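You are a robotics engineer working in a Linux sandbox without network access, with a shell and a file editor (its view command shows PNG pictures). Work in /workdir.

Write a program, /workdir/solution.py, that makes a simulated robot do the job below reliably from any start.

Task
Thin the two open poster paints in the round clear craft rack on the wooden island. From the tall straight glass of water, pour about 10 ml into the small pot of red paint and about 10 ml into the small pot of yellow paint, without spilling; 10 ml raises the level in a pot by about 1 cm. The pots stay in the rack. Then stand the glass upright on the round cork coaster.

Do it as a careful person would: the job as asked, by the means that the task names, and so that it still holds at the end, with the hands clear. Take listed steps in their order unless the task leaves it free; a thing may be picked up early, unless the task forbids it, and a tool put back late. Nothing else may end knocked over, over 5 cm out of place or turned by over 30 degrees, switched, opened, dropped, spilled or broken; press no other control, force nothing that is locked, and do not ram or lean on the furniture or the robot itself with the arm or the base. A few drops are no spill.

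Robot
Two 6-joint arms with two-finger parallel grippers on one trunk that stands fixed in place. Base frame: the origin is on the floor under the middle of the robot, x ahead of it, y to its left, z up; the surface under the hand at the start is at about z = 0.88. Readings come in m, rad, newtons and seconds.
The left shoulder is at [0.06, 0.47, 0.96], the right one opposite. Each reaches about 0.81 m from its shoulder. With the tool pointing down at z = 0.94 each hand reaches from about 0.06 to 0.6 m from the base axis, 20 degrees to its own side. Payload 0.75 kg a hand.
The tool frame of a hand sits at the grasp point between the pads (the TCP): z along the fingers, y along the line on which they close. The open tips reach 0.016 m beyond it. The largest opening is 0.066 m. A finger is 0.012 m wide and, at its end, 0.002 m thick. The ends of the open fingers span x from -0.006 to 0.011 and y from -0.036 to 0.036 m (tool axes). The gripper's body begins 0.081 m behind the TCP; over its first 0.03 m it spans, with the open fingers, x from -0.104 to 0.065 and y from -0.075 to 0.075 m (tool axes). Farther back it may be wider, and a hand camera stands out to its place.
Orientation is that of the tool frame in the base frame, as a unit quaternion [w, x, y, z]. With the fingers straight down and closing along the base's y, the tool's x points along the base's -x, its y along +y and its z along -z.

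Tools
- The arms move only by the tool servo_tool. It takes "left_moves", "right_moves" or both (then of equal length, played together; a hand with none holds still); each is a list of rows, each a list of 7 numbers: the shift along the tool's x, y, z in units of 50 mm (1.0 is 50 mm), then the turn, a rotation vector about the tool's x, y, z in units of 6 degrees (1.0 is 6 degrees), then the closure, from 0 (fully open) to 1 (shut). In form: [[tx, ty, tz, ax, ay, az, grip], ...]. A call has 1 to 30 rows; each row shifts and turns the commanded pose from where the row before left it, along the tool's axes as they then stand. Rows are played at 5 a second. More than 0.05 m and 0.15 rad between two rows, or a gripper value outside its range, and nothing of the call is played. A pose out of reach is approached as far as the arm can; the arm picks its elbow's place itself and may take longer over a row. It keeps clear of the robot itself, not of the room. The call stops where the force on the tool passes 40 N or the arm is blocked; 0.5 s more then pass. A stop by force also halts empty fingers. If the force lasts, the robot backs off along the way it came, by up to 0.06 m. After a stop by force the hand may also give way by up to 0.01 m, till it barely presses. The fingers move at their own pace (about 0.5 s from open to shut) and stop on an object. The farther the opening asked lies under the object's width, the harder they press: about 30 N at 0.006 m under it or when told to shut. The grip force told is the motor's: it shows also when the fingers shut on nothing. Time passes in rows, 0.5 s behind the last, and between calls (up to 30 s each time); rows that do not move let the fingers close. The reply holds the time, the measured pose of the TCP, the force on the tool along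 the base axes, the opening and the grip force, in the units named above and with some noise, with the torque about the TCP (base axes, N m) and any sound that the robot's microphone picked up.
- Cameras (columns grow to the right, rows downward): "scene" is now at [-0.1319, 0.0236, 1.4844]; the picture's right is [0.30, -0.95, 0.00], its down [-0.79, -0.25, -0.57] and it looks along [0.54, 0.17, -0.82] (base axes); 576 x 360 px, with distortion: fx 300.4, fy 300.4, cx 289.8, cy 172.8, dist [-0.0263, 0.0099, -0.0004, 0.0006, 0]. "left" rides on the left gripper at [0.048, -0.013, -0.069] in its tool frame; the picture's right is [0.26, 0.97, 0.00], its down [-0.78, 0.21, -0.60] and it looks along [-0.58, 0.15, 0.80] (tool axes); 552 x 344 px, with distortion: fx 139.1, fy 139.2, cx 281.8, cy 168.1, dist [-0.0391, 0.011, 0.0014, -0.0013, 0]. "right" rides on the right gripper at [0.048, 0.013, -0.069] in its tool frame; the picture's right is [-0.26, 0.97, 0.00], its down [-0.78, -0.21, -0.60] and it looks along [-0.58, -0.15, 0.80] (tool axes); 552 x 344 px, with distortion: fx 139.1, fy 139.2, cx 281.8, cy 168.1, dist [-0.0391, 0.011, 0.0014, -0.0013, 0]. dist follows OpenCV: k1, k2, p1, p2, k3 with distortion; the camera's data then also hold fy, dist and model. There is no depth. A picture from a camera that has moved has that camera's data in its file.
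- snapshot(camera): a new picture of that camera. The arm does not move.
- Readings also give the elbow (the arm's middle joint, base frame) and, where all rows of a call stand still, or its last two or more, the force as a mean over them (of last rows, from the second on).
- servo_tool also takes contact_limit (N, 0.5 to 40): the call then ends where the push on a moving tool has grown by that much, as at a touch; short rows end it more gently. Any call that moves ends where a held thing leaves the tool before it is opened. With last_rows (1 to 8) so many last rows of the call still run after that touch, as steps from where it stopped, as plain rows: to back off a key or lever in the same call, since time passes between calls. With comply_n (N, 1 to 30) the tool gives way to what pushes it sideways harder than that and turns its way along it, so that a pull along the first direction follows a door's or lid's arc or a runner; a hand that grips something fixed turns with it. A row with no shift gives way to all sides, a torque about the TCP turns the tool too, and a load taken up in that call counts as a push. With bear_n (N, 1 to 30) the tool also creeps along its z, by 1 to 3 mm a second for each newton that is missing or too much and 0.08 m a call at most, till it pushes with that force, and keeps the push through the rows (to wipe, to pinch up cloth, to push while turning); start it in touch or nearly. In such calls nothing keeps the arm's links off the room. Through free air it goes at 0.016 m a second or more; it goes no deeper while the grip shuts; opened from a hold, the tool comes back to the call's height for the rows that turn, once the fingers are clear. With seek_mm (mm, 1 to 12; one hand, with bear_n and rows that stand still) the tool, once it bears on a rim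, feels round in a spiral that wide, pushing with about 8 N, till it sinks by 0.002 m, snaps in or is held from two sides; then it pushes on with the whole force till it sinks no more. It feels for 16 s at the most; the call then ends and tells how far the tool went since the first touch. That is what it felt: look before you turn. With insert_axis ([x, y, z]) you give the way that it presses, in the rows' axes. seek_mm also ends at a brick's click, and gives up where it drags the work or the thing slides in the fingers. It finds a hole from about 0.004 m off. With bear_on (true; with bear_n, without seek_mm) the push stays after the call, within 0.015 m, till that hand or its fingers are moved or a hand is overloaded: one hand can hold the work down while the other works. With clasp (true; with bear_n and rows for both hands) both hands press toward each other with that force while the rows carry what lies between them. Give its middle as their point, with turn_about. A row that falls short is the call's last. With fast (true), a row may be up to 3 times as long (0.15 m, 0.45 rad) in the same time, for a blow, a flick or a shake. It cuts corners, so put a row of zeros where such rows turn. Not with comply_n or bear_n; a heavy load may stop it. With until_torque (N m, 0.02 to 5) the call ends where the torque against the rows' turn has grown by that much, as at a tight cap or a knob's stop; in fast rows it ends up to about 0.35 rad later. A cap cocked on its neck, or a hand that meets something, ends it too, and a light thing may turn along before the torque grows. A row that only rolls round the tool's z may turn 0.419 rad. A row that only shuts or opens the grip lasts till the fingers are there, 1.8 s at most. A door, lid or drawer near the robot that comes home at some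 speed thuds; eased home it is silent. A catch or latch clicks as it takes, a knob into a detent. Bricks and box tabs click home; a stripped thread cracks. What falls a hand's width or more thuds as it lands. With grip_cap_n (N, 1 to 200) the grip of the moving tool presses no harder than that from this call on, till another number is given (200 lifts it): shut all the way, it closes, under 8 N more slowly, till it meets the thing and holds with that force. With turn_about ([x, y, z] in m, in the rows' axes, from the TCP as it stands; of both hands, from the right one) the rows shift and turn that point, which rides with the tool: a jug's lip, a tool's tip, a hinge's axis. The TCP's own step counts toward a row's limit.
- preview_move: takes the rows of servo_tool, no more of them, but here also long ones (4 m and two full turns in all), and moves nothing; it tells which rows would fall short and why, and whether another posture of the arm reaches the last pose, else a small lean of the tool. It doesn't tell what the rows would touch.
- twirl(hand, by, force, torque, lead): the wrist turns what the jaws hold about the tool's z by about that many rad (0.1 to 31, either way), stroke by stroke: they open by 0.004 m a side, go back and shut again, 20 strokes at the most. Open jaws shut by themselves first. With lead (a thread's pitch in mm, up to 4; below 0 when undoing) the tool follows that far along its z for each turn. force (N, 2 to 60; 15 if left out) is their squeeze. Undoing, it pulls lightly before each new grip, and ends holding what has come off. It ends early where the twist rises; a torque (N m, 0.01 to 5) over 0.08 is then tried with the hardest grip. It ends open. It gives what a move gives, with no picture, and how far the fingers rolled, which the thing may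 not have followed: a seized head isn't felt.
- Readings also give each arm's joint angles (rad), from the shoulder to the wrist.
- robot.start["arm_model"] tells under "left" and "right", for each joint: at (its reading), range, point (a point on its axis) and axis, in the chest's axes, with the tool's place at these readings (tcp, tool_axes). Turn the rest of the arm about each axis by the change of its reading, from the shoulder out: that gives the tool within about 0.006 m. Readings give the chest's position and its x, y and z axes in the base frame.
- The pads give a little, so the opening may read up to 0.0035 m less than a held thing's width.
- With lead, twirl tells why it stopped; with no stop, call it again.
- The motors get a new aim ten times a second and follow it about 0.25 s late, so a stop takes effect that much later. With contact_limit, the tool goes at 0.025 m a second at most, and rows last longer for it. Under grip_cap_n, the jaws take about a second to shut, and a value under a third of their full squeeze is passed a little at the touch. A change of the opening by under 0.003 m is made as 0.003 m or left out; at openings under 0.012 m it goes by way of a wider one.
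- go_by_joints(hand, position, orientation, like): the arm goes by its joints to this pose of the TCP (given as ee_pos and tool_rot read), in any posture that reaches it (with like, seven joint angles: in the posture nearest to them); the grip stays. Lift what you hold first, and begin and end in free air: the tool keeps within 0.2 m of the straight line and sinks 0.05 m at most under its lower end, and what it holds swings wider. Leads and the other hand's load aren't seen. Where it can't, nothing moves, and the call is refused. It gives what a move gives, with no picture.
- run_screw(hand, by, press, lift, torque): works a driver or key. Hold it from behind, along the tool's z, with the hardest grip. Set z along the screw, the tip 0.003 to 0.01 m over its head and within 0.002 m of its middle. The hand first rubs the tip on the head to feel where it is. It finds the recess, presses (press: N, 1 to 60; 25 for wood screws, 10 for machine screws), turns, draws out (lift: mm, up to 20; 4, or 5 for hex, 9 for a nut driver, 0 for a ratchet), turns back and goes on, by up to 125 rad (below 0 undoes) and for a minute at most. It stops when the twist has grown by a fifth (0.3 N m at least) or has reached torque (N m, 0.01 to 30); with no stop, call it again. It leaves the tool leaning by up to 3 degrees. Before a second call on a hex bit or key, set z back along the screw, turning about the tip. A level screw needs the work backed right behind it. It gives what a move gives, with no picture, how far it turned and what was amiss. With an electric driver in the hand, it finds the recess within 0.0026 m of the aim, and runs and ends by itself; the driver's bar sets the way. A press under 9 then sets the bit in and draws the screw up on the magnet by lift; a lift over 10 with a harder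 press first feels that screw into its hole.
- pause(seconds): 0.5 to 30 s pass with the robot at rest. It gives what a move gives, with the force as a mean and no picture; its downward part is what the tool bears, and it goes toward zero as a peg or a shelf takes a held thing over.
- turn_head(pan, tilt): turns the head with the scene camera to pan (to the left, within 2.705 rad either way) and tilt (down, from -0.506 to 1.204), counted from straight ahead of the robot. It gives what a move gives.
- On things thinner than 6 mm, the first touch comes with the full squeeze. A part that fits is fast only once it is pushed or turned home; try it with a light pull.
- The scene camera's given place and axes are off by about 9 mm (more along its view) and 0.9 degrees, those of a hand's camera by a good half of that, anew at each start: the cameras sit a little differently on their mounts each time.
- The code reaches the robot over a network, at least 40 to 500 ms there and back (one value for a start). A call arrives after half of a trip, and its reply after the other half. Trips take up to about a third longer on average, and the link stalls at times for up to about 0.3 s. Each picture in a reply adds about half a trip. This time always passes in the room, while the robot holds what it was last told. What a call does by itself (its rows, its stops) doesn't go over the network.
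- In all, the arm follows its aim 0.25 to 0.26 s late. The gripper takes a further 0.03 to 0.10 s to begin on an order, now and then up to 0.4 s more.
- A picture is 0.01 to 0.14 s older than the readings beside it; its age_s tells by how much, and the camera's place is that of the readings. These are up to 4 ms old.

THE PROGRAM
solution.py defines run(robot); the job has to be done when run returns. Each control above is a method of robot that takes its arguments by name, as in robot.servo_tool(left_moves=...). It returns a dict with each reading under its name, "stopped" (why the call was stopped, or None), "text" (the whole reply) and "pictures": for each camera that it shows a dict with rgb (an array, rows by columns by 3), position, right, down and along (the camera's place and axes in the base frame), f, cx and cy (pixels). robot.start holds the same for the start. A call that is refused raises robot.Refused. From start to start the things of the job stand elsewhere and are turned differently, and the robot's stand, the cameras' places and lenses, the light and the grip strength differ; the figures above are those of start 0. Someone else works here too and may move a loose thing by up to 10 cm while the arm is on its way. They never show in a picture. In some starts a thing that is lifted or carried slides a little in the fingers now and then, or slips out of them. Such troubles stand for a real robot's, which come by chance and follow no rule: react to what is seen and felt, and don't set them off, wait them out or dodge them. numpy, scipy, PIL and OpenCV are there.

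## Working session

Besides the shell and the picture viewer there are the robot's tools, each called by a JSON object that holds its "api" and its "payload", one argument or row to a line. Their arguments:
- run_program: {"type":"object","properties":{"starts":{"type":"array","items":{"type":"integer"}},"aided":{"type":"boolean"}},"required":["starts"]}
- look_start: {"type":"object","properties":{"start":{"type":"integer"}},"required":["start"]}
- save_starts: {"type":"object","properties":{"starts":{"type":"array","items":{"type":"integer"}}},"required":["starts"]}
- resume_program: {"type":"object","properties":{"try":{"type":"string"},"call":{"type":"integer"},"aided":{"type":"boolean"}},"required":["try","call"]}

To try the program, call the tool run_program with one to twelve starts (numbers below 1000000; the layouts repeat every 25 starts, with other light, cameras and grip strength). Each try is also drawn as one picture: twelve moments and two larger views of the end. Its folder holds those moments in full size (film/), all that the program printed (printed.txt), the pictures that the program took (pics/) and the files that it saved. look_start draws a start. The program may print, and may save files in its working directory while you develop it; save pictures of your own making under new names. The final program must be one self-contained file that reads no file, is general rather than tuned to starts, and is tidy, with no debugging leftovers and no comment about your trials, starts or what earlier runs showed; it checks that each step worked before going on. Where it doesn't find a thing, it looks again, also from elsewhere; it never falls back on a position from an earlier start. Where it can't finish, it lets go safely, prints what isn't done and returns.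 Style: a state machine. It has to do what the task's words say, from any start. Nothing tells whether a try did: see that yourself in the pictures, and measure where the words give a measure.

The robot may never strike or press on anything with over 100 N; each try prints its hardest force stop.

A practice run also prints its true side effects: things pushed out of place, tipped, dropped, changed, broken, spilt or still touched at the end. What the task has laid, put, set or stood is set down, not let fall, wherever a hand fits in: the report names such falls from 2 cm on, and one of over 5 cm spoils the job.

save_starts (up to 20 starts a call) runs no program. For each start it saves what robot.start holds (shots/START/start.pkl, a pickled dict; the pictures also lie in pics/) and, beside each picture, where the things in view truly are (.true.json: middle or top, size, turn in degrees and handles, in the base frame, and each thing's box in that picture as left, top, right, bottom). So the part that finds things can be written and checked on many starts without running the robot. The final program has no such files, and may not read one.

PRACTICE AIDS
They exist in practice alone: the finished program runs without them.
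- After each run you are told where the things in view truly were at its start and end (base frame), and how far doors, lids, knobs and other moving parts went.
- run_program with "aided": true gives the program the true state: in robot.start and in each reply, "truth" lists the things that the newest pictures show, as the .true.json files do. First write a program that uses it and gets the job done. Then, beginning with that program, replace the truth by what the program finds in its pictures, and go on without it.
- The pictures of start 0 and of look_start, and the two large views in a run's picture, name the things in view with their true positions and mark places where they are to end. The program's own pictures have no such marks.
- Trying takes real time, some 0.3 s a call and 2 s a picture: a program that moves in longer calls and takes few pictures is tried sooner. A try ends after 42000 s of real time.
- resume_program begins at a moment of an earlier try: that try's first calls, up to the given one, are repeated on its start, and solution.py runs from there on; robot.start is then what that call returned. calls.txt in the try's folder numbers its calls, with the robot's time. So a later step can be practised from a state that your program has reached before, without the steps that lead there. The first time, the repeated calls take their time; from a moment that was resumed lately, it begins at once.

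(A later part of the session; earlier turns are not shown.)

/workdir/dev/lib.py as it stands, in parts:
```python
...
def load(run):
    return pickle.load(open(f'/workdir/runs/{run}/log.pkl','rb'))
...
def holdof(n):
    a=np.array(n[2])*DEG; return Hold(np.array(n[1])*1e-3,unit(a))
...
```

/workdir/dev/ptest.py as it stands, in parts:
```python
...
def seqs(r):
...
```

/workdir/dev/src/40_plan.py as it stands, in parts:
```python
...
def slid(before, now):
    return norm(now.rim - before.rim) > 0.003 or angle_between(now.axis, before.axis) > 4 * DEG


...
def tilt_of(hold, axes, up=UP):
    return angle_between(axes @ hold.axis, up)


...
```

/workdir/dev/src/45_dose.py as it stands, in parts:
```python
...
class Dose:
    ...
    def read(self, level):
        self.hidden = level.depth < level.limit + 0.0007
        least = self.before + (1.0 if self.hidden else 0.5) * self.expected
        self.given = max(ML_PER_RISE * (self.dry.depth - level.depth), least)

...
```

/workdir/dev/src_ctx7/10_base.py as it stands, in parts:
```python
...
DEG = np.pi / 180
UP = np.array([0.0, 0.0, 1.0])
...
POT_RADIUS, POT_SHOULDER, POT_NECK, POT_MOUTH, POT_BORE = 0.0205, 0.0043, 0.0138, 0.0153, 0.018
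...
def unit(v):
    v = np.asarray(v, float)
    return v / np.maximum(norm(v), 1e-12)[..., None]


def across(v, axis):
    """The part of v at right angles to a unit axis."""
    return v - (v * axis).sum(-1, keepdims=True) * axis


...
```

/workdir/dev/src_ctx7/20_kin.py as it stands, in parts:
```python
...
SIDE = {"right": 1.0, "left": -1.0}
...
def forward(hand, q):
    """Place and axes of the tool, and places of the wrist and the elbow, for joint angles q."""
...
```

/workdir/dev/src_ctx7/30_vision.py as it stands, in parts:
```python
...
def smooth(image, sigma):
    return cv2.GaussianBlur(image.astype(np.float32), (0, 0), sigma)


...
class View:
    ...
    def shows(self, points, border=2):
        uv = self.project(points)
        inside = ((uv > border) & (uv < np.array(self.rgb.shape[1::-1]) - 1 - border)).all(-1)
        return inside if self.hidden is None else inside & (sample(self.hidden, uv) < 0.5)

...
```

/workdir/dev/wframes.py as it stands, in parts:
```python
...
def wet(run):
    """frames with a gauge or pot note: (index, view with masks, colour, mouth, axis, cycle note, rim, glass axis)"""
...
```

View /workdir/dev/s.png

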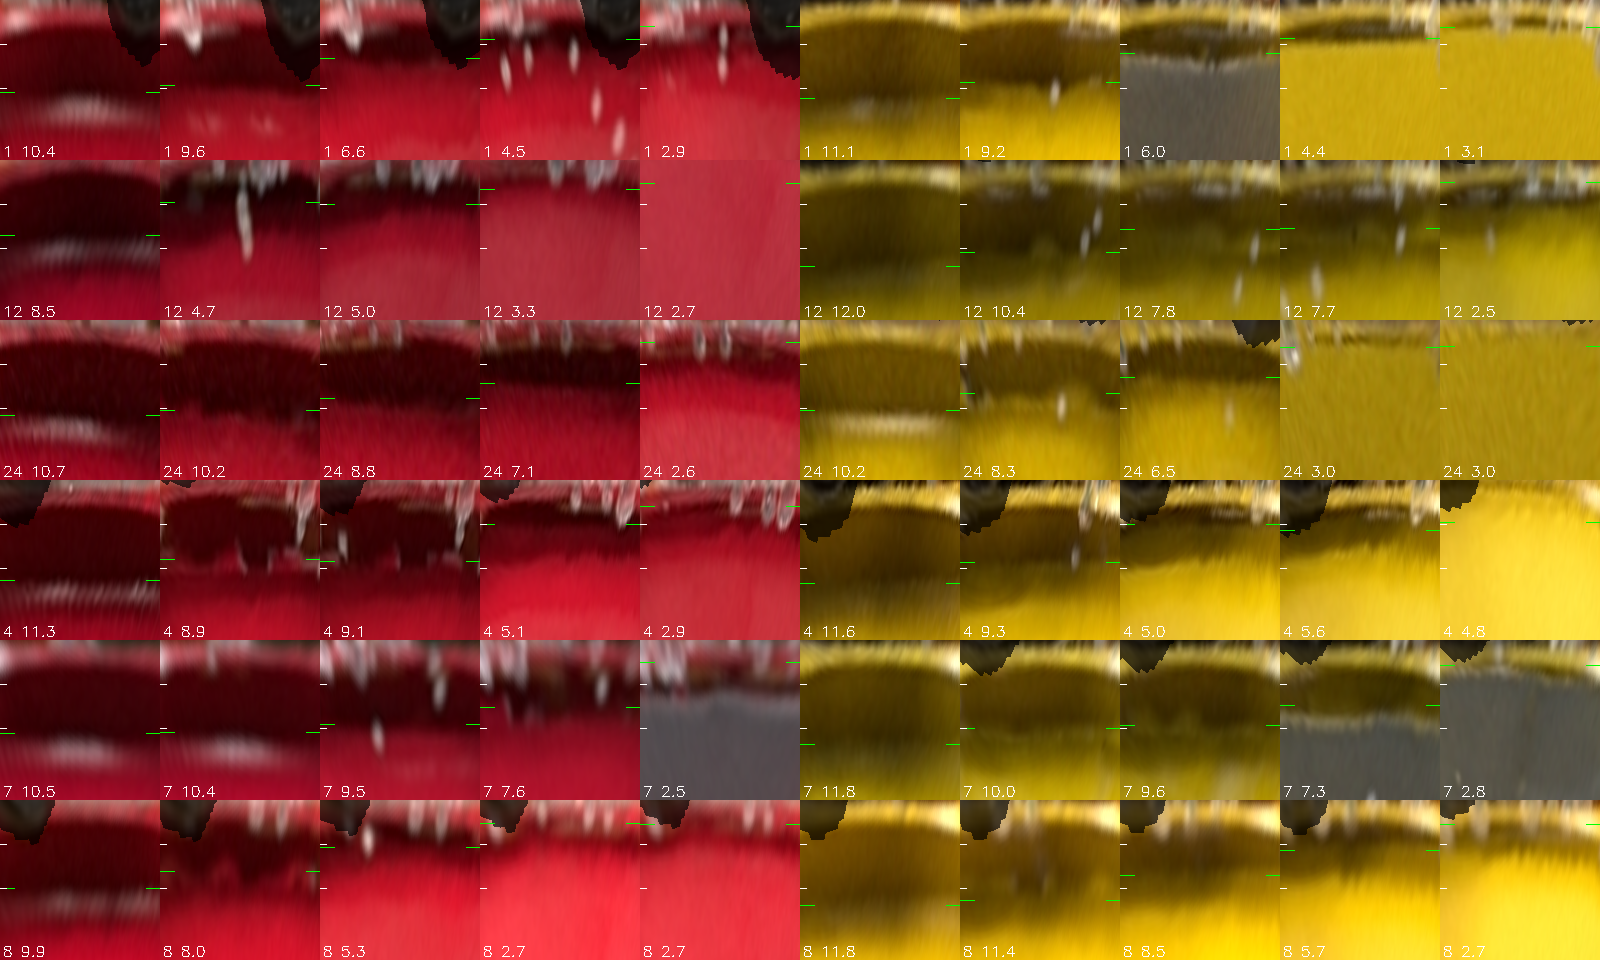

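```bash
cd /workdir; cat > dev/seqs.py <<'E'
__name__="lib"; exec(open("/workdir/dev/gtest.py").read())
def profile(view, mouth, up, span=0.5, pc=40):
    sight = mouth - view.place
    ahead, angles = unit(across(sight, up)), np.linspace(-span, span, 25)[:, None]
    limit = (POT_BORE - POT_MOUTH) * -(sight @ up) / (sight @ ahead + POT_MOUTH)
    depths = np.arange(0, 0.022, 0.0001)
    wall = mouth + POT_BORE * (np.cos(angles) * ahead + np.sin(angles) * np.cross(up, ahead))
    wall = wall[:, None] - depths[:, None] * up
    wall = wall[view.shows(wall[:, 50])]
    return limit*1e3, view.read(smooth(view.rgb,0.4), wall).astype(np.float16)
S=[]
for r in sorted(sum((glob.glob('/workdir/runs/%s*/log.pkl'%p) for p in sys.argv[1:]),[])):
    run=r.split('/')[-2]; L=load(run); F={f['i']:f for f in wet(run) if f['kind']=='gauge'}; pend=None; hd=None; seq=None; lastplay=None; up=UP
    for i,e in enumerate(L,1):
        if e[0]=='note':
            n=e[1]
            if n[0]=='hold' and (hd is None or seq is None or slid(hd,holdof(n))): hd=holdof(n)
            if n[0]=='STATE' and n[1]=='aim': seq=None
            if n[0]=='play': lastplay=n
        if e[0]=='servo_tool' and seq is not None and lastplay:
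            rows=np.array(list(e[1].values())[0]); h=lastplay[1]; c=np.cumsum(rows[:,5])*6*DEG
            if np.abs(rows[:,:5]).max()<1e-6 and np.abs(c).max()>4*DEG and abs(c[-1])<3*DEG:
                q=lastplay[3].copy(); lag=lastplay[4][5]*1e-3; k=np.abs(c).argmax(); q[5]+=-lag+SIDE[h]*c[k]
                pend=(tilt_of(seq['hold'],forward(h,q)[1],seq['up'])/DEG, len(rows))
        if i in F:
            f=F[i]; lim,P=profile(f['v'],f['m'],f['ax'])
            if seq is None: seq=dict(run=run,colour=f['colour'],hold=hd,up=f['ax'],steps=[(None,lim,P,i)]); S.append(seq)
            elif pend: seq['steps'].append((pend[0],lim,P,i)); pend=None
            seq['hold']=hd
for s in S: del s['hold']
pickle.dump(S,open('/workdir/dev/seqs.pkl','wb'))
E
python dev/seqs.py 021 022 023; cat > dev/sq.py <<'E'
import pickle,numpy as np
S=pickle.load(open('/workdir/dev/seqs.pkl','rb')); D=np.arange(0,22,0.1)
def knee(lim,P,pc=30,th=0.12):
    l=np.percentile(np.log(P.astype(float).sum(2)+40),pc,axis=0); k0=int((lim-0.5)*10); l=l[k0:175]; fl=np.minimum.accumulate(l); r=l-fl>th
    if not r.any(): return None,l.min(),0
    k=r.argmax(); return D[k0+k],fl[k],l[k:k+13].max()-fl[k]
if __name__=='__main__':
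  for s in S:
    d0=knee(*s['steps'][0][1:3]); o=''
    for p,lim,P,i in s['steps'][1:]:
        d=knee(lim,P); o+=' %.1f>%s/%d/%d'%(p,'%.1f'%d[0] if d[0] else '-',(d[1]-d0[1])*10+.5,d[2]*10)
    print(s['run'][1:3]+s['run'][9:],s['colour'][0],'L%.1f'%lim,'%.1f'%d0[0],o)
E
python dev/sq.py
```

```text
2124 r L3.6 9.8  76.9>8.0/0/4 77.8>7.0/0/7 78.2>4.7/2/6 78.9>3.4/7/3 79.5>-/9/0
221 r L2.9 10.3  73.5>10.2/0/7 73.9>10.2/1/7 75.4>9.5/0/5 77.0>6.5/0/5 77.0>4.5/0/4 77.6>6.3/6/3
221 y L2.4 11.1  73.9>11.1/0/4 74.8>11.0/0/4 76.2>10.0/0/3 77.4>9.2/0/5 78.5>6.0/1/6 77.9>4.3/3/7 78.6>2.9/6/4
2212 r L2.7 8.4  73.4>7.9/0/4 73.8>7.5/0/3 76.0>4.8/0/3 75.2>5.0/3/4 76.4>3.3/8/2 76.9>-/14/0
2212 y L2.5 12.1  72.7>12.1/0/3 73.4>12.6/0/3 75.2>10.6/0/3 75.4>7.8/1/2 75.9>7.8/1/2 77.1>6.8/4/3
2224 r L2.6 10.8  73.3>10.6/0/8 74.1>10.9/0/10 75.9>10.1/0/5 77.3>8.8/0/4 77.9>7.1/0/5 79.2>5.8/5/3
2224 y L3.0 10.1  72.4>10.2/0/6 73.7>10.0/0/6 75.3>10.1/0/7 76.8>10.1/0/6 77.8>9.2/0/4 78.9>8.4/0/4 80.5>6.5/-1/4 81.5>3.0/4/1 81.6>-/6/0
224 r L2.9 11.2  74.0>11.0/1/8 74.1>11.0/0/8 76.1>10.0/1/5 77.4>9.0/1/5 78.5>9.3/0/3 79.9>5.0/1/4 79.7>5.0/5/2
224 y L3.1 11.7  73.1>11.4/0/3 73.6>11.7/1/3 75.5>11.6/0/3 76.4>12.0/1/2 78.4>9.9/0/3 79.2>9.3/1/2 80.5>5.1/0/2 79.6>5.6/2/2 80.6>4.8/12/1
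227 r L2.5 10.5  73.5>10.5/0/7 74.5>9.5/0/5 75.1>7.6/1/4 75.9>5.4/5/4
227 y L2.8 11.8  72.4>11.7/0/2 76.1>12.1/0/2 75.3>10.1/0/2 76.4>10.0/1/2 77.4>9.5/0/3 78.1>7.5/1/5 79.6>-/6/0
228 r L2.7 9.9  72.7>9.8/0/6 73.8>9.9/0/6 75.2>9.9/0/5 76.9>8.1/0/3 77.8>5.2/2/3 77.6>5.4/7/3 77.8>5.2/8/3
228 y L2.7 11.8  73.1>12.0/0/2 73.7>11.9/0/3 75.1>11.0/0/3 76.2>10.8/1/1 77.5>8.4/0/2 78.5>5.5/0/2 78.5>5.7/4/4
2312 y L2.6 12.1  76.1>10.8/0/2 76.2>9.8/0/3 77.0>7.5/-1/3 77.7>6.6/-1/3
```

```bash
cd /workdir; ls; ls dev dev/src; wc -l dev/src/*.py dev/pour_wet.txt; cat dev/src/45_dose.py; cat dev/pour_wet.txt
```

```text
dev
pics
runs
shots
solution.py
start0
dev:
an14.py
an14b.py
b1.py
b2.py
b3.py
band.py
band2.py
build.py
coframes.pkl
contact.py
cotest.py
crop.py
ctest.py
ctest2.py
ctest3.py
ctest4.py
cyc.py
dsim.py
e1.py
e10.py
e11.py
e12.py
e2.py
e3.py
e4.py
e5.py
e6.py
e7.py
e8.py
e9.py
ev.py
explore.py
fing.py
fing2.py
force.py
force2.py
fov.py
fr14.pkl
fr14b.pkl
g2.py
gdbg.py
gfalse.py
gfit.py
gl1.py
gsheet.py
gtest.py
gtune.py
hook.py
hs.py
last.py
layouts.py
ld.py
lib.py
lib0.py
lib1.py
m0.png
m1.png
m2.png
mkres.py
mont.py
nframes.py
ov.py
plantest.py
potfit.pkl
potfit.py
pots.py
pour_dry.txt
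pour_wet.txt
ptest.py
rackov.py
rackov2.py
rackov3.py
rimfit.py
s.png
s1.png
s2.png
scan.py
scenetest.py
seqs.pkl
seqs.py
sheet.py
show.py
sq.py
src
src_ctx7
stest.py
sub.py
t1.py
t2.py
top.py
tq.py
vis0.py
vis1.py
wetframes.pkl
wframes.py
why.py
why2.py
wshow.py
wtest.py
x_low.py
x_res.py
z.png
zoom.py

dev/src:
10_base.py
20_kin.py
30_vision.py
32_close.py
40_plan.py
45_dose.py
50_arm.py
60_job.py
  104 dev/src/10_base.py
   70 dev/src/20_kin.py
  192 dev/src/30_vision.py
  267 dev/src/32_close.py
  253 dev/src/40_plan.py
   49 dev/src/45_dose.py
  132 dev/src/50_arm.py
  473 dev/src/60_job.py
   31 dev/pour_wet.txt
 1571 total
# ---------------------------------------------------------------- dosing, in millilitres

DOSE, PORTION, LEAST_PORTION = 9.2, 2.2, 0.7
ML_PER_RISE = 1e6 * np.pi * POT_BORE ** 2
REST_TILT, FIRST_PEAK, LAST_PEAK = 66.5 * DEG, 72 * DEG, 86 * DEG
SEARCH_STEP, STEADY_STEP, STEP_PER_ML = 1.5 * DEG, 0.4 * DEG, 0.7 * DEG


class Dose:
    """How much water a pot has got, and how far to tip the glass for the next portion.

    A trickle scatters in drops, so the water goes in short gushes: the glass is tipped to a peak
    and straight back. The peak grows until water runs and is then set for even portions. Where
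    the pot's neck hides the level, the portions are counted instead.
    """

    def __init__(self, dry):
        self.dry, self.peak = dry, FIRST_PEAK - SEARCH_STEP
        self.before = self.given = self.expected = 0.0
        self.hidden = False

    def portion(self):
        return max(self.given - self.before, 2 * LEAST_PORTION * self.hidden)

    def enough(self):
        return self.given + self.portion() / 2 > DOSE

    def read(self, level):
        self.hidden = level.depth < level.limit + 0.0007
        least = self.before + (1.0 if self.hidden else 0.5) * self.expected
        self.given = max(ML_PER_RISE * (self.dry.depth - level.depth), least)

    def start_anew(self):
        """The glass has been moved, so its tilt is known less well than before."""
        self.before, self.expected, self.peak = self.given, 0.0, self.peak - 2 * SEARCH_STEP

    def next_tilts(self):
        """The tilts, one for each row, that tip the next portion out. It is counted at once."""
        portion = self.portion()
        if portion < LEAST_PORTION:
            self.peak, self.expected = self.peak + SEARCH_STEP, 0.0
        else:
            more = 0.0 if self.hidden else np.clip(PORTION - portion, -1.5, 1.2)
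            self.peak, self.expected = self.peak + STEADY_STEP + STEP_PER_ML * more, portion + more / 2
        self.before, self.given = self.given, self.given + self.expected
        rising, falling = np.arange(self.peak, REST_TILT, -2.1 * DEG)[::-1], np.arange(self.peak, REST_TILT, -6 * DEG)
        return np.r_[rising, falling, REST_TILT]


    def read_level(self):
        """With the glass rolled back, reads how much water the pot has got and decides whether it needs more."""
        colour, hold = self.to_thin[0], self.hold
        view = self.past_glass(self.check_hold())
        if not slid(hold, self.hold):
            self.hold = hold
        self.mouth, _, seen = fit_pot(view, colour, self.mouth, self.pot_up)
        note("gauge", self.mouth * 1e3, self.pot_up[:2] / DEG, seen)
        dose = self.doses.get(colour)
        level = read_wall(view, self.mouth, self.pot_up, dose and dose.dry)
        if seen < POT_KEPT or level is None or dose is None and level.depth < level.limit + 0.003:
            raise Trouble(f"the level in the {colour} pot does not show")
        dose = self.doses.setdefault(colour, Dose(level))
        dose.read(level)
        note("cycle", colour, dose.peak / DEG, level.depth * 1e3, level.limit * 1e3, level.shade, dose.given, dose.portion(), tilt_of(self.hold, self.arm.axes, self.pot_up) / DEG, self.lip_miss(self.mouth) * 1e3)
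        if dose.enough() or dose.peak > LAST_PEAK:
            self.rise()
            return self.choose
        return self.pour

    def pour(self):
        """Tips one portion into the pot, after bringing the lip back over it if the arm has sagged or the glass slid."""
        arm, colour = self.arm, self.to_thin[0]
        miss = self.lip_miss(self.mouth)
        if norm(miss) > 0.01 or not fit_to_pour(self.hold):
            raise Trouble(f"the lip is no longer over the {colour} pot")
        if norm(miss[:2]) > 0.003 or not -0.003 < miss[2] < 0.004:
            arm.settle(arm.place - miss, arm.axes, tries=2)
            arm.relax()
        arm.roll(roll_for(self.hold, arm.axes, self.doses[colour].next_tilts(), self.pot_up))
        return self.read_level
```

```bash
cd /workdir; cat dev/src/60_job.py
```

```text
# ---------------------------------------------------------------- the job

HEAD_POSES = ((-0.05, 0.85), (-0.4, 0.75), (0.3, 0.9), (-0.15, 0.6), (-0.2, 1.1))
GLASS_SEEN, COASTER_SEEN, CORK_SEEN = 0.62, 0.35, 0.38
OUTLINE_SEEN, OUTLINE_KEPT, POT_SEEN, POT_KEPT = 0.4, 0.3, 0.33, 0.2
MOST_TROUBLES, MOST_STEPS = 14, 200


class Job:
    """The state machine. Each state is a method that returns the next state, or None at the end.

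    survey -> choose -> take -> choose -> aim -> read_level <-> pour, the same for the
    second pot, then choose -> set_on_coaster -> finish

    Where one arm does not reach both the glass and the next place, or the glass has slid in the
    fingers, stand_aside sets it on the table to be taken anew. Trouble in a state leads to recover.
    """

    def __init__(self, robot):
        self.robot = robot
        self.arms = {hand: Arm(robot, hand) for hand in SIDE}
        self.world, self.bare, self.home = None, [], None
        self.arm, self.hold, self.up = None, None, UP
        self.to_thin, self.pourers, self.doses = ["red", "yellow"], {}, {}
        self.way, self.mouth, self.pot_up = None, None, UP
        self.stale = self.doubtful = self.on_coaster = False
        self.troubles, self.relayed = 0, False

    def run(self):
        state, steps = self.survey, 0
        while state is not None:
            note("STATE", state.__name__)
            steps += 1
            try:
                state = self.give_up if steps == MOST_STEPS else state()
            except (Trouble, self.robot.Refused) as trouble:
                print(f"{state.__name__}: {trouble}")
                note("TROUBLE", str(trouble))
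                self.troubles += 1
                state = self.recover if self.troubles < MOST_TROUBLES else self.give_up

    # ------------------------------------------------------------ states

    def survey(self):
        """With the arms out of the way, finds the rack, the glass and the coaster with the head's camera."""
        for arm in self.arms.values():
            if self.hold is not None and arm is self.arm:
                self.hold_aside()
            else:
                self.park(arm)
        world = None
        for pan, tilt in HEAD_POSES:
            self.robot.turn_head(pan=pan, tilt=tilt)
            view = View(self.robot.snapshot(camera="scene")["pictures"]["scene"])
            rack = None if world else find_rack(view)
            if rack:
                world, self.bare = World(*rack), bare_spots(view)
            if world and world.glass is None and self.hold is None:
                foot, score = find_glass(view, world.pivot)
                note("glass", foot, score)
                world.glass = foot if score > GLASS_SEEN else None
            if world and world.coaster is None:
                spot, score = find_coaster(view, world.pivot)
                note("coaster from head", spot, score)
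                world.coaster = spot if score > COASTER_SEEN else None
            found = world and (world.glass is not None or self.hold is not None)
            if found and world.coaster is not None:
                break
        if not found:
            raise Trouble("the rack or the standing glass was not found")
        if self.world is not None:
            world.shift(self.world.offset)
        self.world, self.stale = world, False
        return self.choose

    def choose(self):
        """Decides which arm does what next."""
        dose = self.doses.get(self.to_thin[0]) if self.to_thin else None
        if dose and (dose.enough() or dose.peak > LAST_PEAK):
            print(f"The {self.to_thin.pop(0)} paint has got about {dose.given:.1f} ml.")
        hand = self.pourer(self.to_thin[0]) if self.to_thin else "right"
        if self.hold is None:
            self.arm = self.arms[hand]
            if self.stance_score(hand, self.world.glass) < (0.0 if self.relayed else 0.014):
                self.arm = max(self.arms.values(), key=lambda arm: self.stance_score(arm.hand, self.world.glass))
            return self.take
        if self.arm.hand != hand or self.to_thin and not fit_to_pour(self.hold):
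            return self.stand_aside
        return self.aim if self.to_thin else self.set_on_coaster

    def take(self):
        """Takes the glass under its rim and lifts it."""
        arm, world = self.arm, self.world
        if arm.grip:
            arm.set_grip(0.0)
        rim, axis = self.sight_glass(self.taking_stance())
        stance = self.taking_stance()
        self.go(arm, stance.before)
        rim, axis = self.standing_glass(arm.look(), rim, axis, 0.04)
        for distance, looks in ((0.045, 1), (0.03, 4), (0.018, 1), (0.0, 1)):
            for _ in range(looks):
                axes = turn_onto(UP, axis) @ standing_pose(USUAL_HOLD, world.glass, stance.azimuth)[1]
                place = stand_off(rim - axes @ USUAL_HOLD.rim, stance.azimuth, distance)
                arm.settle(place, axes, tries=1 if distance else 2, pace=0.2)
                rim, axis = self.standing_glass(arm.look(), rim, axis, 0.018)
                note("aside", (rim - GRIP_UNDER_RIM * axis - arm.place) @ arm.axes * 1e3)
                if abs((rim - GRIP_UNDER_RIM * axis - arm.place) @ arm.axes[:, 1]) < 0.0013:
                    break
        if norm(rim - arm.place - arm.axes @ USUAL_HOLD.rim) > 0.01:
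            raise Trouble("the glass is not between the fingers")
        self.hold = Hold((rim - arm.place) @ arm.axes, axis @ arm.axes)
        self.on_coaster = self.relayed = False
        arm.set_grip(1.0)
        self.check_hold()
        self.up = arm.axes @ self.hold.axis
        world.shift((arm.place + arm.axes @ self.hold.rim - GLASS_HEIGHT * UP - world.glass) * UP)
        self.home, world.glass = world.glass - world.offset, None
        for rise in (0.025, LIFT - 0.025):
            arm.glide(arm.place + rise * UP, arm.axes)
            self.check_hold()
        return self.choose

    def aim(self):
        """Brings the glass, tilted short of pouring, to the pot, correcting by the pot's picture on the way down."""
        arm, colour = self.arm, self.to_thin[0]
        way = self.pouring_way(colour)
        self.go(arm, way.hover)
        mouth, up = self.sight_pot(colour), UP
        if not fit_to_pour(self.hold):
            return self.choose
        self.world.shift(mouth - self.world.pots[colour])
        way = self.pouring_way(colour, near=way)
        for above in (0.06, 0.025, 0.008, 0.0, 0.0, 0.0, 0.0):
            hold = self.hold
            place, axes = pouring_pose(hold, mouth, way.azimuth, way.spin, way.height, up)
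            arm.settle(raised(arm.hand, hold, place, axes, above), tilted(hold, axes, READY_TILT, up), 1 if above else 2)
            view = self.check_hold()
            if slid(hold, self.hold):
                raise Trouble("the glass slid in the fingers")
            if arm.borne:
                note("borne", way.height)
                way = way._replace(height=way.height + 0.008)
            mouth, axis, seen = fit_pot(self.past_glass(view), colour, mouth, up, 0.015)
            note("pot", colour, mouth * 1e3, axis[:2] / DEG, seen)
            if seen < (POT_KEPT if colour in self.doses else POT_SEEN):
                raise Trouble(f"the {colour} pot was lost from sight")
            up = unit(up + 0.4 * (axis - up))
            self.way, self.mouth, self.pot_up = way, mouth, up
            miss = self.lip_miss(mouth)
            note("miss", miss * 1e3)
            if above == 0 and norm(miss[:2]) < 0.002 and -0.002 < miss[2] < 0.004 and not arm.borne:
                break
        if norm(miss[:2]) > 0.004 or not -0.003 < miss[2] < 0.007 or arm.borne:
            raise Trouble(f"the lip could not be brought over the {colour} pot")
        if colour in self.doses:
            self.doses[colour].start_anew()
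        arm.relax()
        arm.roll(np.array([0.4, 0.8, 1.0]) * roll_for(self.hold, arm.axes, REST_TILT, up))
        return self.read_level

POUR_STATE

    def stand_aside(self):
        """Stands the glass on bare table, where the arm that is needed next can take it."""
        arm, world = self.arm, self.world
        taker = self.pourer(self.to_thin[0]) if self.to_thin else "right"
        spots = np.vstack([self.home, self.bare]) + world.offset
        clear = (spots[:, 0] < world.pivot[0] + 0.03) & (spots[:, 1] < world.pivot[1])
        clear &= norm((spots - world.pivot)[:, :2]) > RACK_RADIUS + 0.065
        if world.coaster is not None:
            clear &= norm((spots - world.coaster)[:, :2]) > COASTER_RADIUS + 0.06
        clear[0] = True
        spots = spots[clear]
        farther = spots + 0.03 * unit(across(spots - shoulder(taker), UP)) * (taker != arm.hand)
        scores = [min(self.stance_score(arm.hand, spot, self.hold), self.stance_score(taker, spot),
                      max(self.stance_score(taker, far), 0.01)) - 0.01 * norm(spot - spots[0])
                  for spot, far in zip(spots, farther)]
        foot = spots[np.argmax(scores)]
        note("relay", foot, max(scores), len(spots))
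        if max(scores) < 0:
            self.stale = True
            raise Trouble("no bare place on the table can be reached")
        stance = self.setting_stance(foot)
        self.go(arm, stance.above)
        self.lower(foot, stance)
        self.let_go(stance)
        self.relayed = True
        return self.choose if taker == arm.hand else self.survey

    def set_on_coaster(self):
        """Stands the glass on the middle of the coaster."""
        arm, world = self.arm, self.world
        if world.coaster is None:
            self.stale = True
            raise Trouble("the coaster was not found")
        stance = self.setting_stance(world.coaster)
        self.go(arm, stance.above)
        expected = world.coaster
        self.sight_coaster(0.13)
        if norm(world.coaster - expected) > 0.04:
            return self.set_on_coaster
        arm.settle(*self.upright_pose(world.coaster + 0.05 * UP, stance.azimuth), tries=1)
        self.sight_coaster(0.03)
        for last in (False, False, True):
            foot = self.lower(world.coaster, stance)
            world.coaster = at_height(world.coaster, foot[2])
            self.sight_coaster(0.025)
            note("touch", (world.coaster - foot) * 1e3)
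            if last or norm(world.coaster - foot) < 0.008:
                break
            arm.glide(arm.place + 0.03 * UP, arm.axes)
        spot, score = find_coaster_below(self.let_go(stance), world.glass, 0.06)
        note("placed", (spot - world.glass) * 1e3, score)
        if score < CORK_SEEN or norm(spot - world.glass) > 0.016:
            raise Trouble("the glass does not stand on the coaster's middle")
        self.on_coaster = True
        return self.finish

    def recover(self):
        """Backs away from whatever went wrong and starts again from a fresh look."""
        arm = self.arm
        if self.hold is not None:
            self.rise()
            self.check_hold()
            return self.survey if self.stale else self.choose
        if arm is not None and arm.place[2] < TABLE + 0.19:
            arm.set_grip(0.0)
            arm.glide(arm.place - STAND_OFF * arm.axes[:, 2], arm.axes)
        return self.survey

    def give_up(self):
        """Sets the glass down where it came from, if it is still held."""
        try:
            if self.hold is not None:
                self.rise()
                foot = self.home + self.world.offset
                stance = self.setting_stance(foot)
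                self.go(self.arm, stance.above)
                self.lower(foot, stance)
                self.let_go(stance)
        except (Trouble, self.robot.Refused) as trouble:
            print(f"give_up: {trouble}")
        return self.finish

    def finish(self):
        """Takes the hands away and tells what is not done."""
        for arm in self.arms.values():
            try:
                if self.hold is None or arm is not self.arm:
                    self.park(arm)
            except (Trouble, self.robot.Refused) as trouble:
                print(f"finish: {trouble}")
        undone = [f"the {colour} paint has not got its 10 ml" for colour in ("red", "yellow")
                  if colour not in self.doses or not self.doses[colour].enough()]
        undone += [] if self.on_coaster else ["the glass is not on the coaster"]
        print("Not done: " + "; ".join(undone) if undone else "Both paints are thinned and the glass is on the coaster.")

    # ------------------------------------------------------------ choices

    def pourer(self, colour):
        """The hand that pours into a pot: the right one, which also reaches the coaster, unless the left does far better."""
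        if colour not in self.pourers:
            scores = {hand: max((way.score for way in plan_pours(self.world, hand, USUAL_HOLD, colour)), default=-1)
                      for hand in SIDE}
            note("pourer", colour, scores)
            if max(scores.values()) == -1:
                self.stale = True
                raise Trouble(f"neither arm reaches the {colour} pot")
            left_holds = self.hold is not None and self.arm.hand == "left"
            self.pourers[colour] = "right" if scores["right"] + (0.003 if left_holds else 0.004) > scores["left"] else "left"
        return self.pourers[colour]

    def stance_score(self, hand, foot, hold=USUAL_HOLD):
        return max((way.score for way in plan_stances(self.world, hand, hold, foot)), default=-1)

    def taking_stance(self):
        """The stance for taking the glass that leaves the wrist wound the right way for the pours to come."""
        arm = self.arm
        pours = [plan_pours(self.world, arm.hand, USUAL_HOLD, colour) for colour in self.to_thin
                 if self.pourer(colour) == arm.hand]

        def worth(stance):
            total = stance.score - 0.001 * effort(arm.q, stance.before)
            for ways in pours:
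                total += max((way.score - 0.002 * effort(stance.above, way.hover) for way in ways[:40]
                              if same_winding(stance.above, way.hover)), default=-0.03)
            return total

        stances = plan_stances(self.world, arm.hand, USUAL_HOLD, self.world.glass)
        if not stances:
            raise Trouble("the glass cannot be reached")
        note("stance", max(stances, key=worth))
        return max(stances, key=worth)

    def setting_stance(self, foot):
        arm = self.arm
        stances = [way for way in plan_stances(self.world, arm.hand, self.hold, foot) if same_winding(arm.q, way.above)]
        if not stances:
            raise Trouble("the place for the glass cannot be reached")
        return max(stances, key=lambda way: way.score - 0.002 * effort(arm.q, way.above))

    def pouring_way(self, colour, near=None):
        arm = self.arm
        ways = [way for way in plan_pours(self.world, arm.hand, self.hold, colour) if same_winding(arm.q, way.hover)
                and (near is None or way.flip == near.flip and np.abs(way.hover - near.hover).max() < 0.5)]
        if not ways and near is None:
            self.pourers[colour] = "left" if arm.hand == "right" else "right"
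            raise Trouble(f"the {arm.hand} arm has no clear way to the {colour} pot")
        way = max(ways, key=lambda way: way.score - 0.001 * effort(arm.q, way.hover), default=near)
        note("way", way.azimuth / DEG, way.spin / DEG, way.height, way.flip, way.score * 1e3)
        return way

    # ------------------------------------------------------------ looking

    def sight_glass(self, stance):
        """Finds the glass anew from above with the hand's camera, and returns its rim and axis."""
        arm, world = self.arm, self.world
        looks = [inverse(arm.hand, world.glass + 0.26 * UP - back * heading(stance.azimuth),
                         side_grip_axes(stance.azimuth, pitch * DEG), stance.flip)
                 for back, pitch in ((0.13, 40), (0.11, 30), (0.09, 20), (0.07, 12))]
        looks = [q for q, spare in looks if spare > SPARE_REACH and same_winding(q, stance.before) and q[2] < 2.6
                 and ((q > JOINT_LOW + 0.1) & (q < JOINT_HIGH - 0.1)).all() and world.clearance(arm.hand, q) > 0.035]
        for look in looks[:2] or [stance.above]:
            self.go(arm, look)
            view = arm.look()
            rim, axis, score = fit_standing_glass(view, world.glass + GLASS_HEIGHT * UP, UP, 0.06)
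            note("sight", (rim - GLASS_HEIGHT * UP - world.glass) * 1e3, axis[:2] / DEG, score, water_shows(view, rim, axis))
            if score > OUTLINE_SEEN and water_shows(view, rim, axis):
                off = (rim - world.glass) * [1, 1, 0]
                self.doubtful = norm(off) > 0.028 and not self.doubtful
                if self.doubtful:
                    raise Trouble("the glass may have been moved")
                world.shift(off)
                return rim, axis
        raise Trouble("the hand's camera does not show the glass")

    def standing_glass(self, view, rim, axis, reach):
        """Rim and axis of the standing glass, measured anew."""
        rim, new_axis, score = fit_standing_glass(view, rim, axis, reach)
        note("rim", rim * 1e3, new_axis[:2] / DEG, score, water_shows(view, rim, new_axis))
        if (score < (OUTLINE_KEPT if water_shows(view, rim, new_axis) else OUTLINE_SEEN)
                or angle_between(new_axis, UP) > 14 * DEG):
            raise Trouble("the glass does not stand where it was seen")
        self.world.glass = at_height(rim, self.world.glass[2])
        return rim, unit(axis + new_axis)

    def check_hold(self):
        """Makes sure that the glass is in the fingers and measures how it sits there. Returns the picture."""
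        arm = self.arm
        for sunk in (0.0, 0.03, 0.0):
            if not 0.05 < arm.gap < 0.064:
                self.hold = None
                raise Trouble("the glass is not in the fingers")
            view = arm.look()
            rim, axis, score = fit_held_glass(arm.in_tool(view), self.hold.rim - sunk * self.hold.axis, self.hold.axis)
            note("hold", rim * 1e3, axis / DEG, score)
            if score > OUTLINE_SEEN:
                seen, known = Hold(rim, axis), self.hold
                self.hold = seen if slid(known, seen) else Hold((rim + known.rim) / 2, unit(axis + known.axis))
                return view
        raise Trouble("the held glass was not made out")

    def past_glass(self, view):
        arm = self.arm
        return view.behind(glass_mask(view, arm.place + arm.axes @ self.hold.rim, arm.axes @ self.hold.axis))

    def sight_pot(self, colour):
        """The pot's mouth as the hand's camera finds it from high above."""
        arm, expected = self.arm, self.world.pots[colour]
        start, ahead = arm.place, unit(across(arm.axes[:, 2], UP))
        for shift in (0 * UP, 0.02 * UP - 0.035 * ahead, 0.03 * np.cross(UP, ahead), -0.03 * np.cross(UP, ahead)):
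            arm.settle(drawn_in(arm.hand, start + shift, arm.axes), arm.axes, tries=1)
            view = self.past_glass(self.check_hold())
            for guess in (expected, at_height(find_pot(view, colour, expected, 0.08)[0], expected[2])):
                mouth, _, seen = fit_pot(view, colour, guess, UP, 0.045)
                note("sight pot", (mouth - expected) * 1e3, seen)
                if seen > (POT_KEPT if colour in self.doses else POT_SEEN) and norm(mouth - expected) < 0.07:
                    return mouth
        self.stale = True
        raise Trouble(f"the hand's camera does not show the {colour} pot")

    def sight_coaster(self, reach):
        """Finds the coaster under the held glass anew."""
        spot, score = find_coaster_below(self.past_glass(self.check_hold()), self.world.coaster, reach)
        note("coaster", spot * 1e3, score)
        if score < CORK_SEEN:
            self.stale = True
            raise Trouble("the coaster is not under the glass")
        self.world.coaster = spot

    def lip_miss(self, mouth):
        """How far the lip would be from its planned place if the glass were now rolled to the tilt for pouring."""
        up = self.pot_up
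        axes = tilted(self.hold, self.arm.axes, POUR_TILT, up)
        axis = axes @ self.hold.axis
        lip = self.arm.place + axes @ self.hold.rim - GLASS_RADIUS * unit(across(up, axis))
        return lip - (mouth + self.way.height * up - LIP_BACK * unit(across(axis, up)))

    # ------------------------------------------------------------ moving

    def go(self, arm, goal):
        hold = self.hold if arm is self.arm else None
        route = plan_route(self.world, arm.hand, hold, arm.q, goal)
        note("route", arm.hand, arm.q, route)
        if route is None:
            raise Trouble(f"the {arm.hand} arm has no clear way")
        arm.travel(route, 1.0 if hold is None else 0.7)

    def park(self, arm):
        if arm.place[2] < TABLE + 0.24:
            arm.glide(drawn_in(arm.hand, at_height(arm.place, TABLE + 0.25), arm.axes), arm.axes, 0.7)
        if np.abs(arm.q - PARKED).max() > 0.15:
            if self.world is None:
                arm.travel([PARKED])
            else:
                self.go(arm, PARKED)

    def hold_aside(self):
        """Holds the glass up at the arm's own side, out of the head's view of the table."""
        arm = self.arm
        aside = [inverse(arm.hand, *standing_pose(self.hold, shoulder(arm.hand) + [0.36, 0, 0.1], azimuth), flip)[0]
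                 for azimuth, flip in grid((-0.6, 0.6), (1, -1))]
        self.go(arm, min(aside, key=lambda q: effort(arm.q, q) + 10 * (not same_winding(arm.q, q))))

    def rise(self):
        """Rolls the held glass back from a pouring tilt and takes it up, clear of the rack."""
        arm, hold = self.arm, self.hold
        if tilt_of(hold, arm.axes, self.pot_up) > READY_TILT + 2 * DEG:
            arm.roll(np.array([0.3, 0.6, 0.85, 1.0]) * roll_for(hold, arm.axes, READY_TILT, self.pot_up))
        place, axes = arm.place, arm.axes
        height = TABLE + 0.21 + self.world.offset[2] - place[2]
        if height > 0.03:
            arm.glide(place + 0.03 * UP, axes)
            easier = tilted(hold, axes, HOVER_TILT) if tilt_of(hold, axes) > HOVER_TILT else axes
            arm.glide(raised(arm.hand, hold, place, easier, height), easier, 0.5)

    def upright_pose(self, foot, azimuth):
        """Tool pose for the glass upright on a spot, by the vertical that was measured when it was taken."""
        axes = turn_onto(UP, self.up) @ standing_pose(self.hold, foot, azimuth)[1]
        return foot + GLASS_HEIGHT * self.up - axes @ self.hold.rim, axes

    def lower(self, foot, stance):
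        """Lowers the glass on to a spot until it is borne, and returns where its foot then is."""
        arm = self.arm
        self.check_hold()
        arm.settle(*self.upright_pose(foot + 0.03 * UP, stance.azimuth), tries=2)
        place, axes = self.upright_pose(foot, stance.azimuth)
        arm.glide(place + 0.018 * UP, axes, 0.15)
        stalled = 0
        while stalled < (1 if arm.borne else 3):
            height, (aim_place, aim_axes) = arm.place[2], forward(arm.hand, arm.aim)[:2]
            arm.play(np.array([arm.solve(aim_place - s * UP, aim_axes) for s in (0.002, 0.004, 0.006)]))
            note("lower", (arm.place - place) * 1e3, arm.borne)
            stalled = stalled + 1 if height - arm.place[2] < 0.002 else 0
            if arm.place[2] < place[2] - 0.04 or aim_place[2] < place[2] - 0.08:
                raise Trouble("the glass did not come to stand")
        return arm.place + arm.axes @ (self.hold.rim - GLASS_HEIGHT * self.hold.axis)

    def let_go(self, stance):
        """Lets go of the standing glass and backs away. Returns a picture of what lies round it."""
        arm = self.arm
        rim, axis = arm.place + arm.axes @ self.hold.rim, arm.axes @ self.hold.axis
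        arm.set_grip(0.0)
        self.hold, self.world.glass = None, rim - GLASS_HEIGHT * UP
        arm.glide(stand_off(arm.place, stance.azimuth, STAND_OFF), arm.axes, 0.2)
        view = arm.look()
        rim, axis = self.standing_glass(view, rim, axis, 0.015)
        self.world.glass = rim - GLASS_HEIGHT * axis
        return view.behind(glass_mask(view, rim, axis))


def run(robot):
    Job(robot).run()
```

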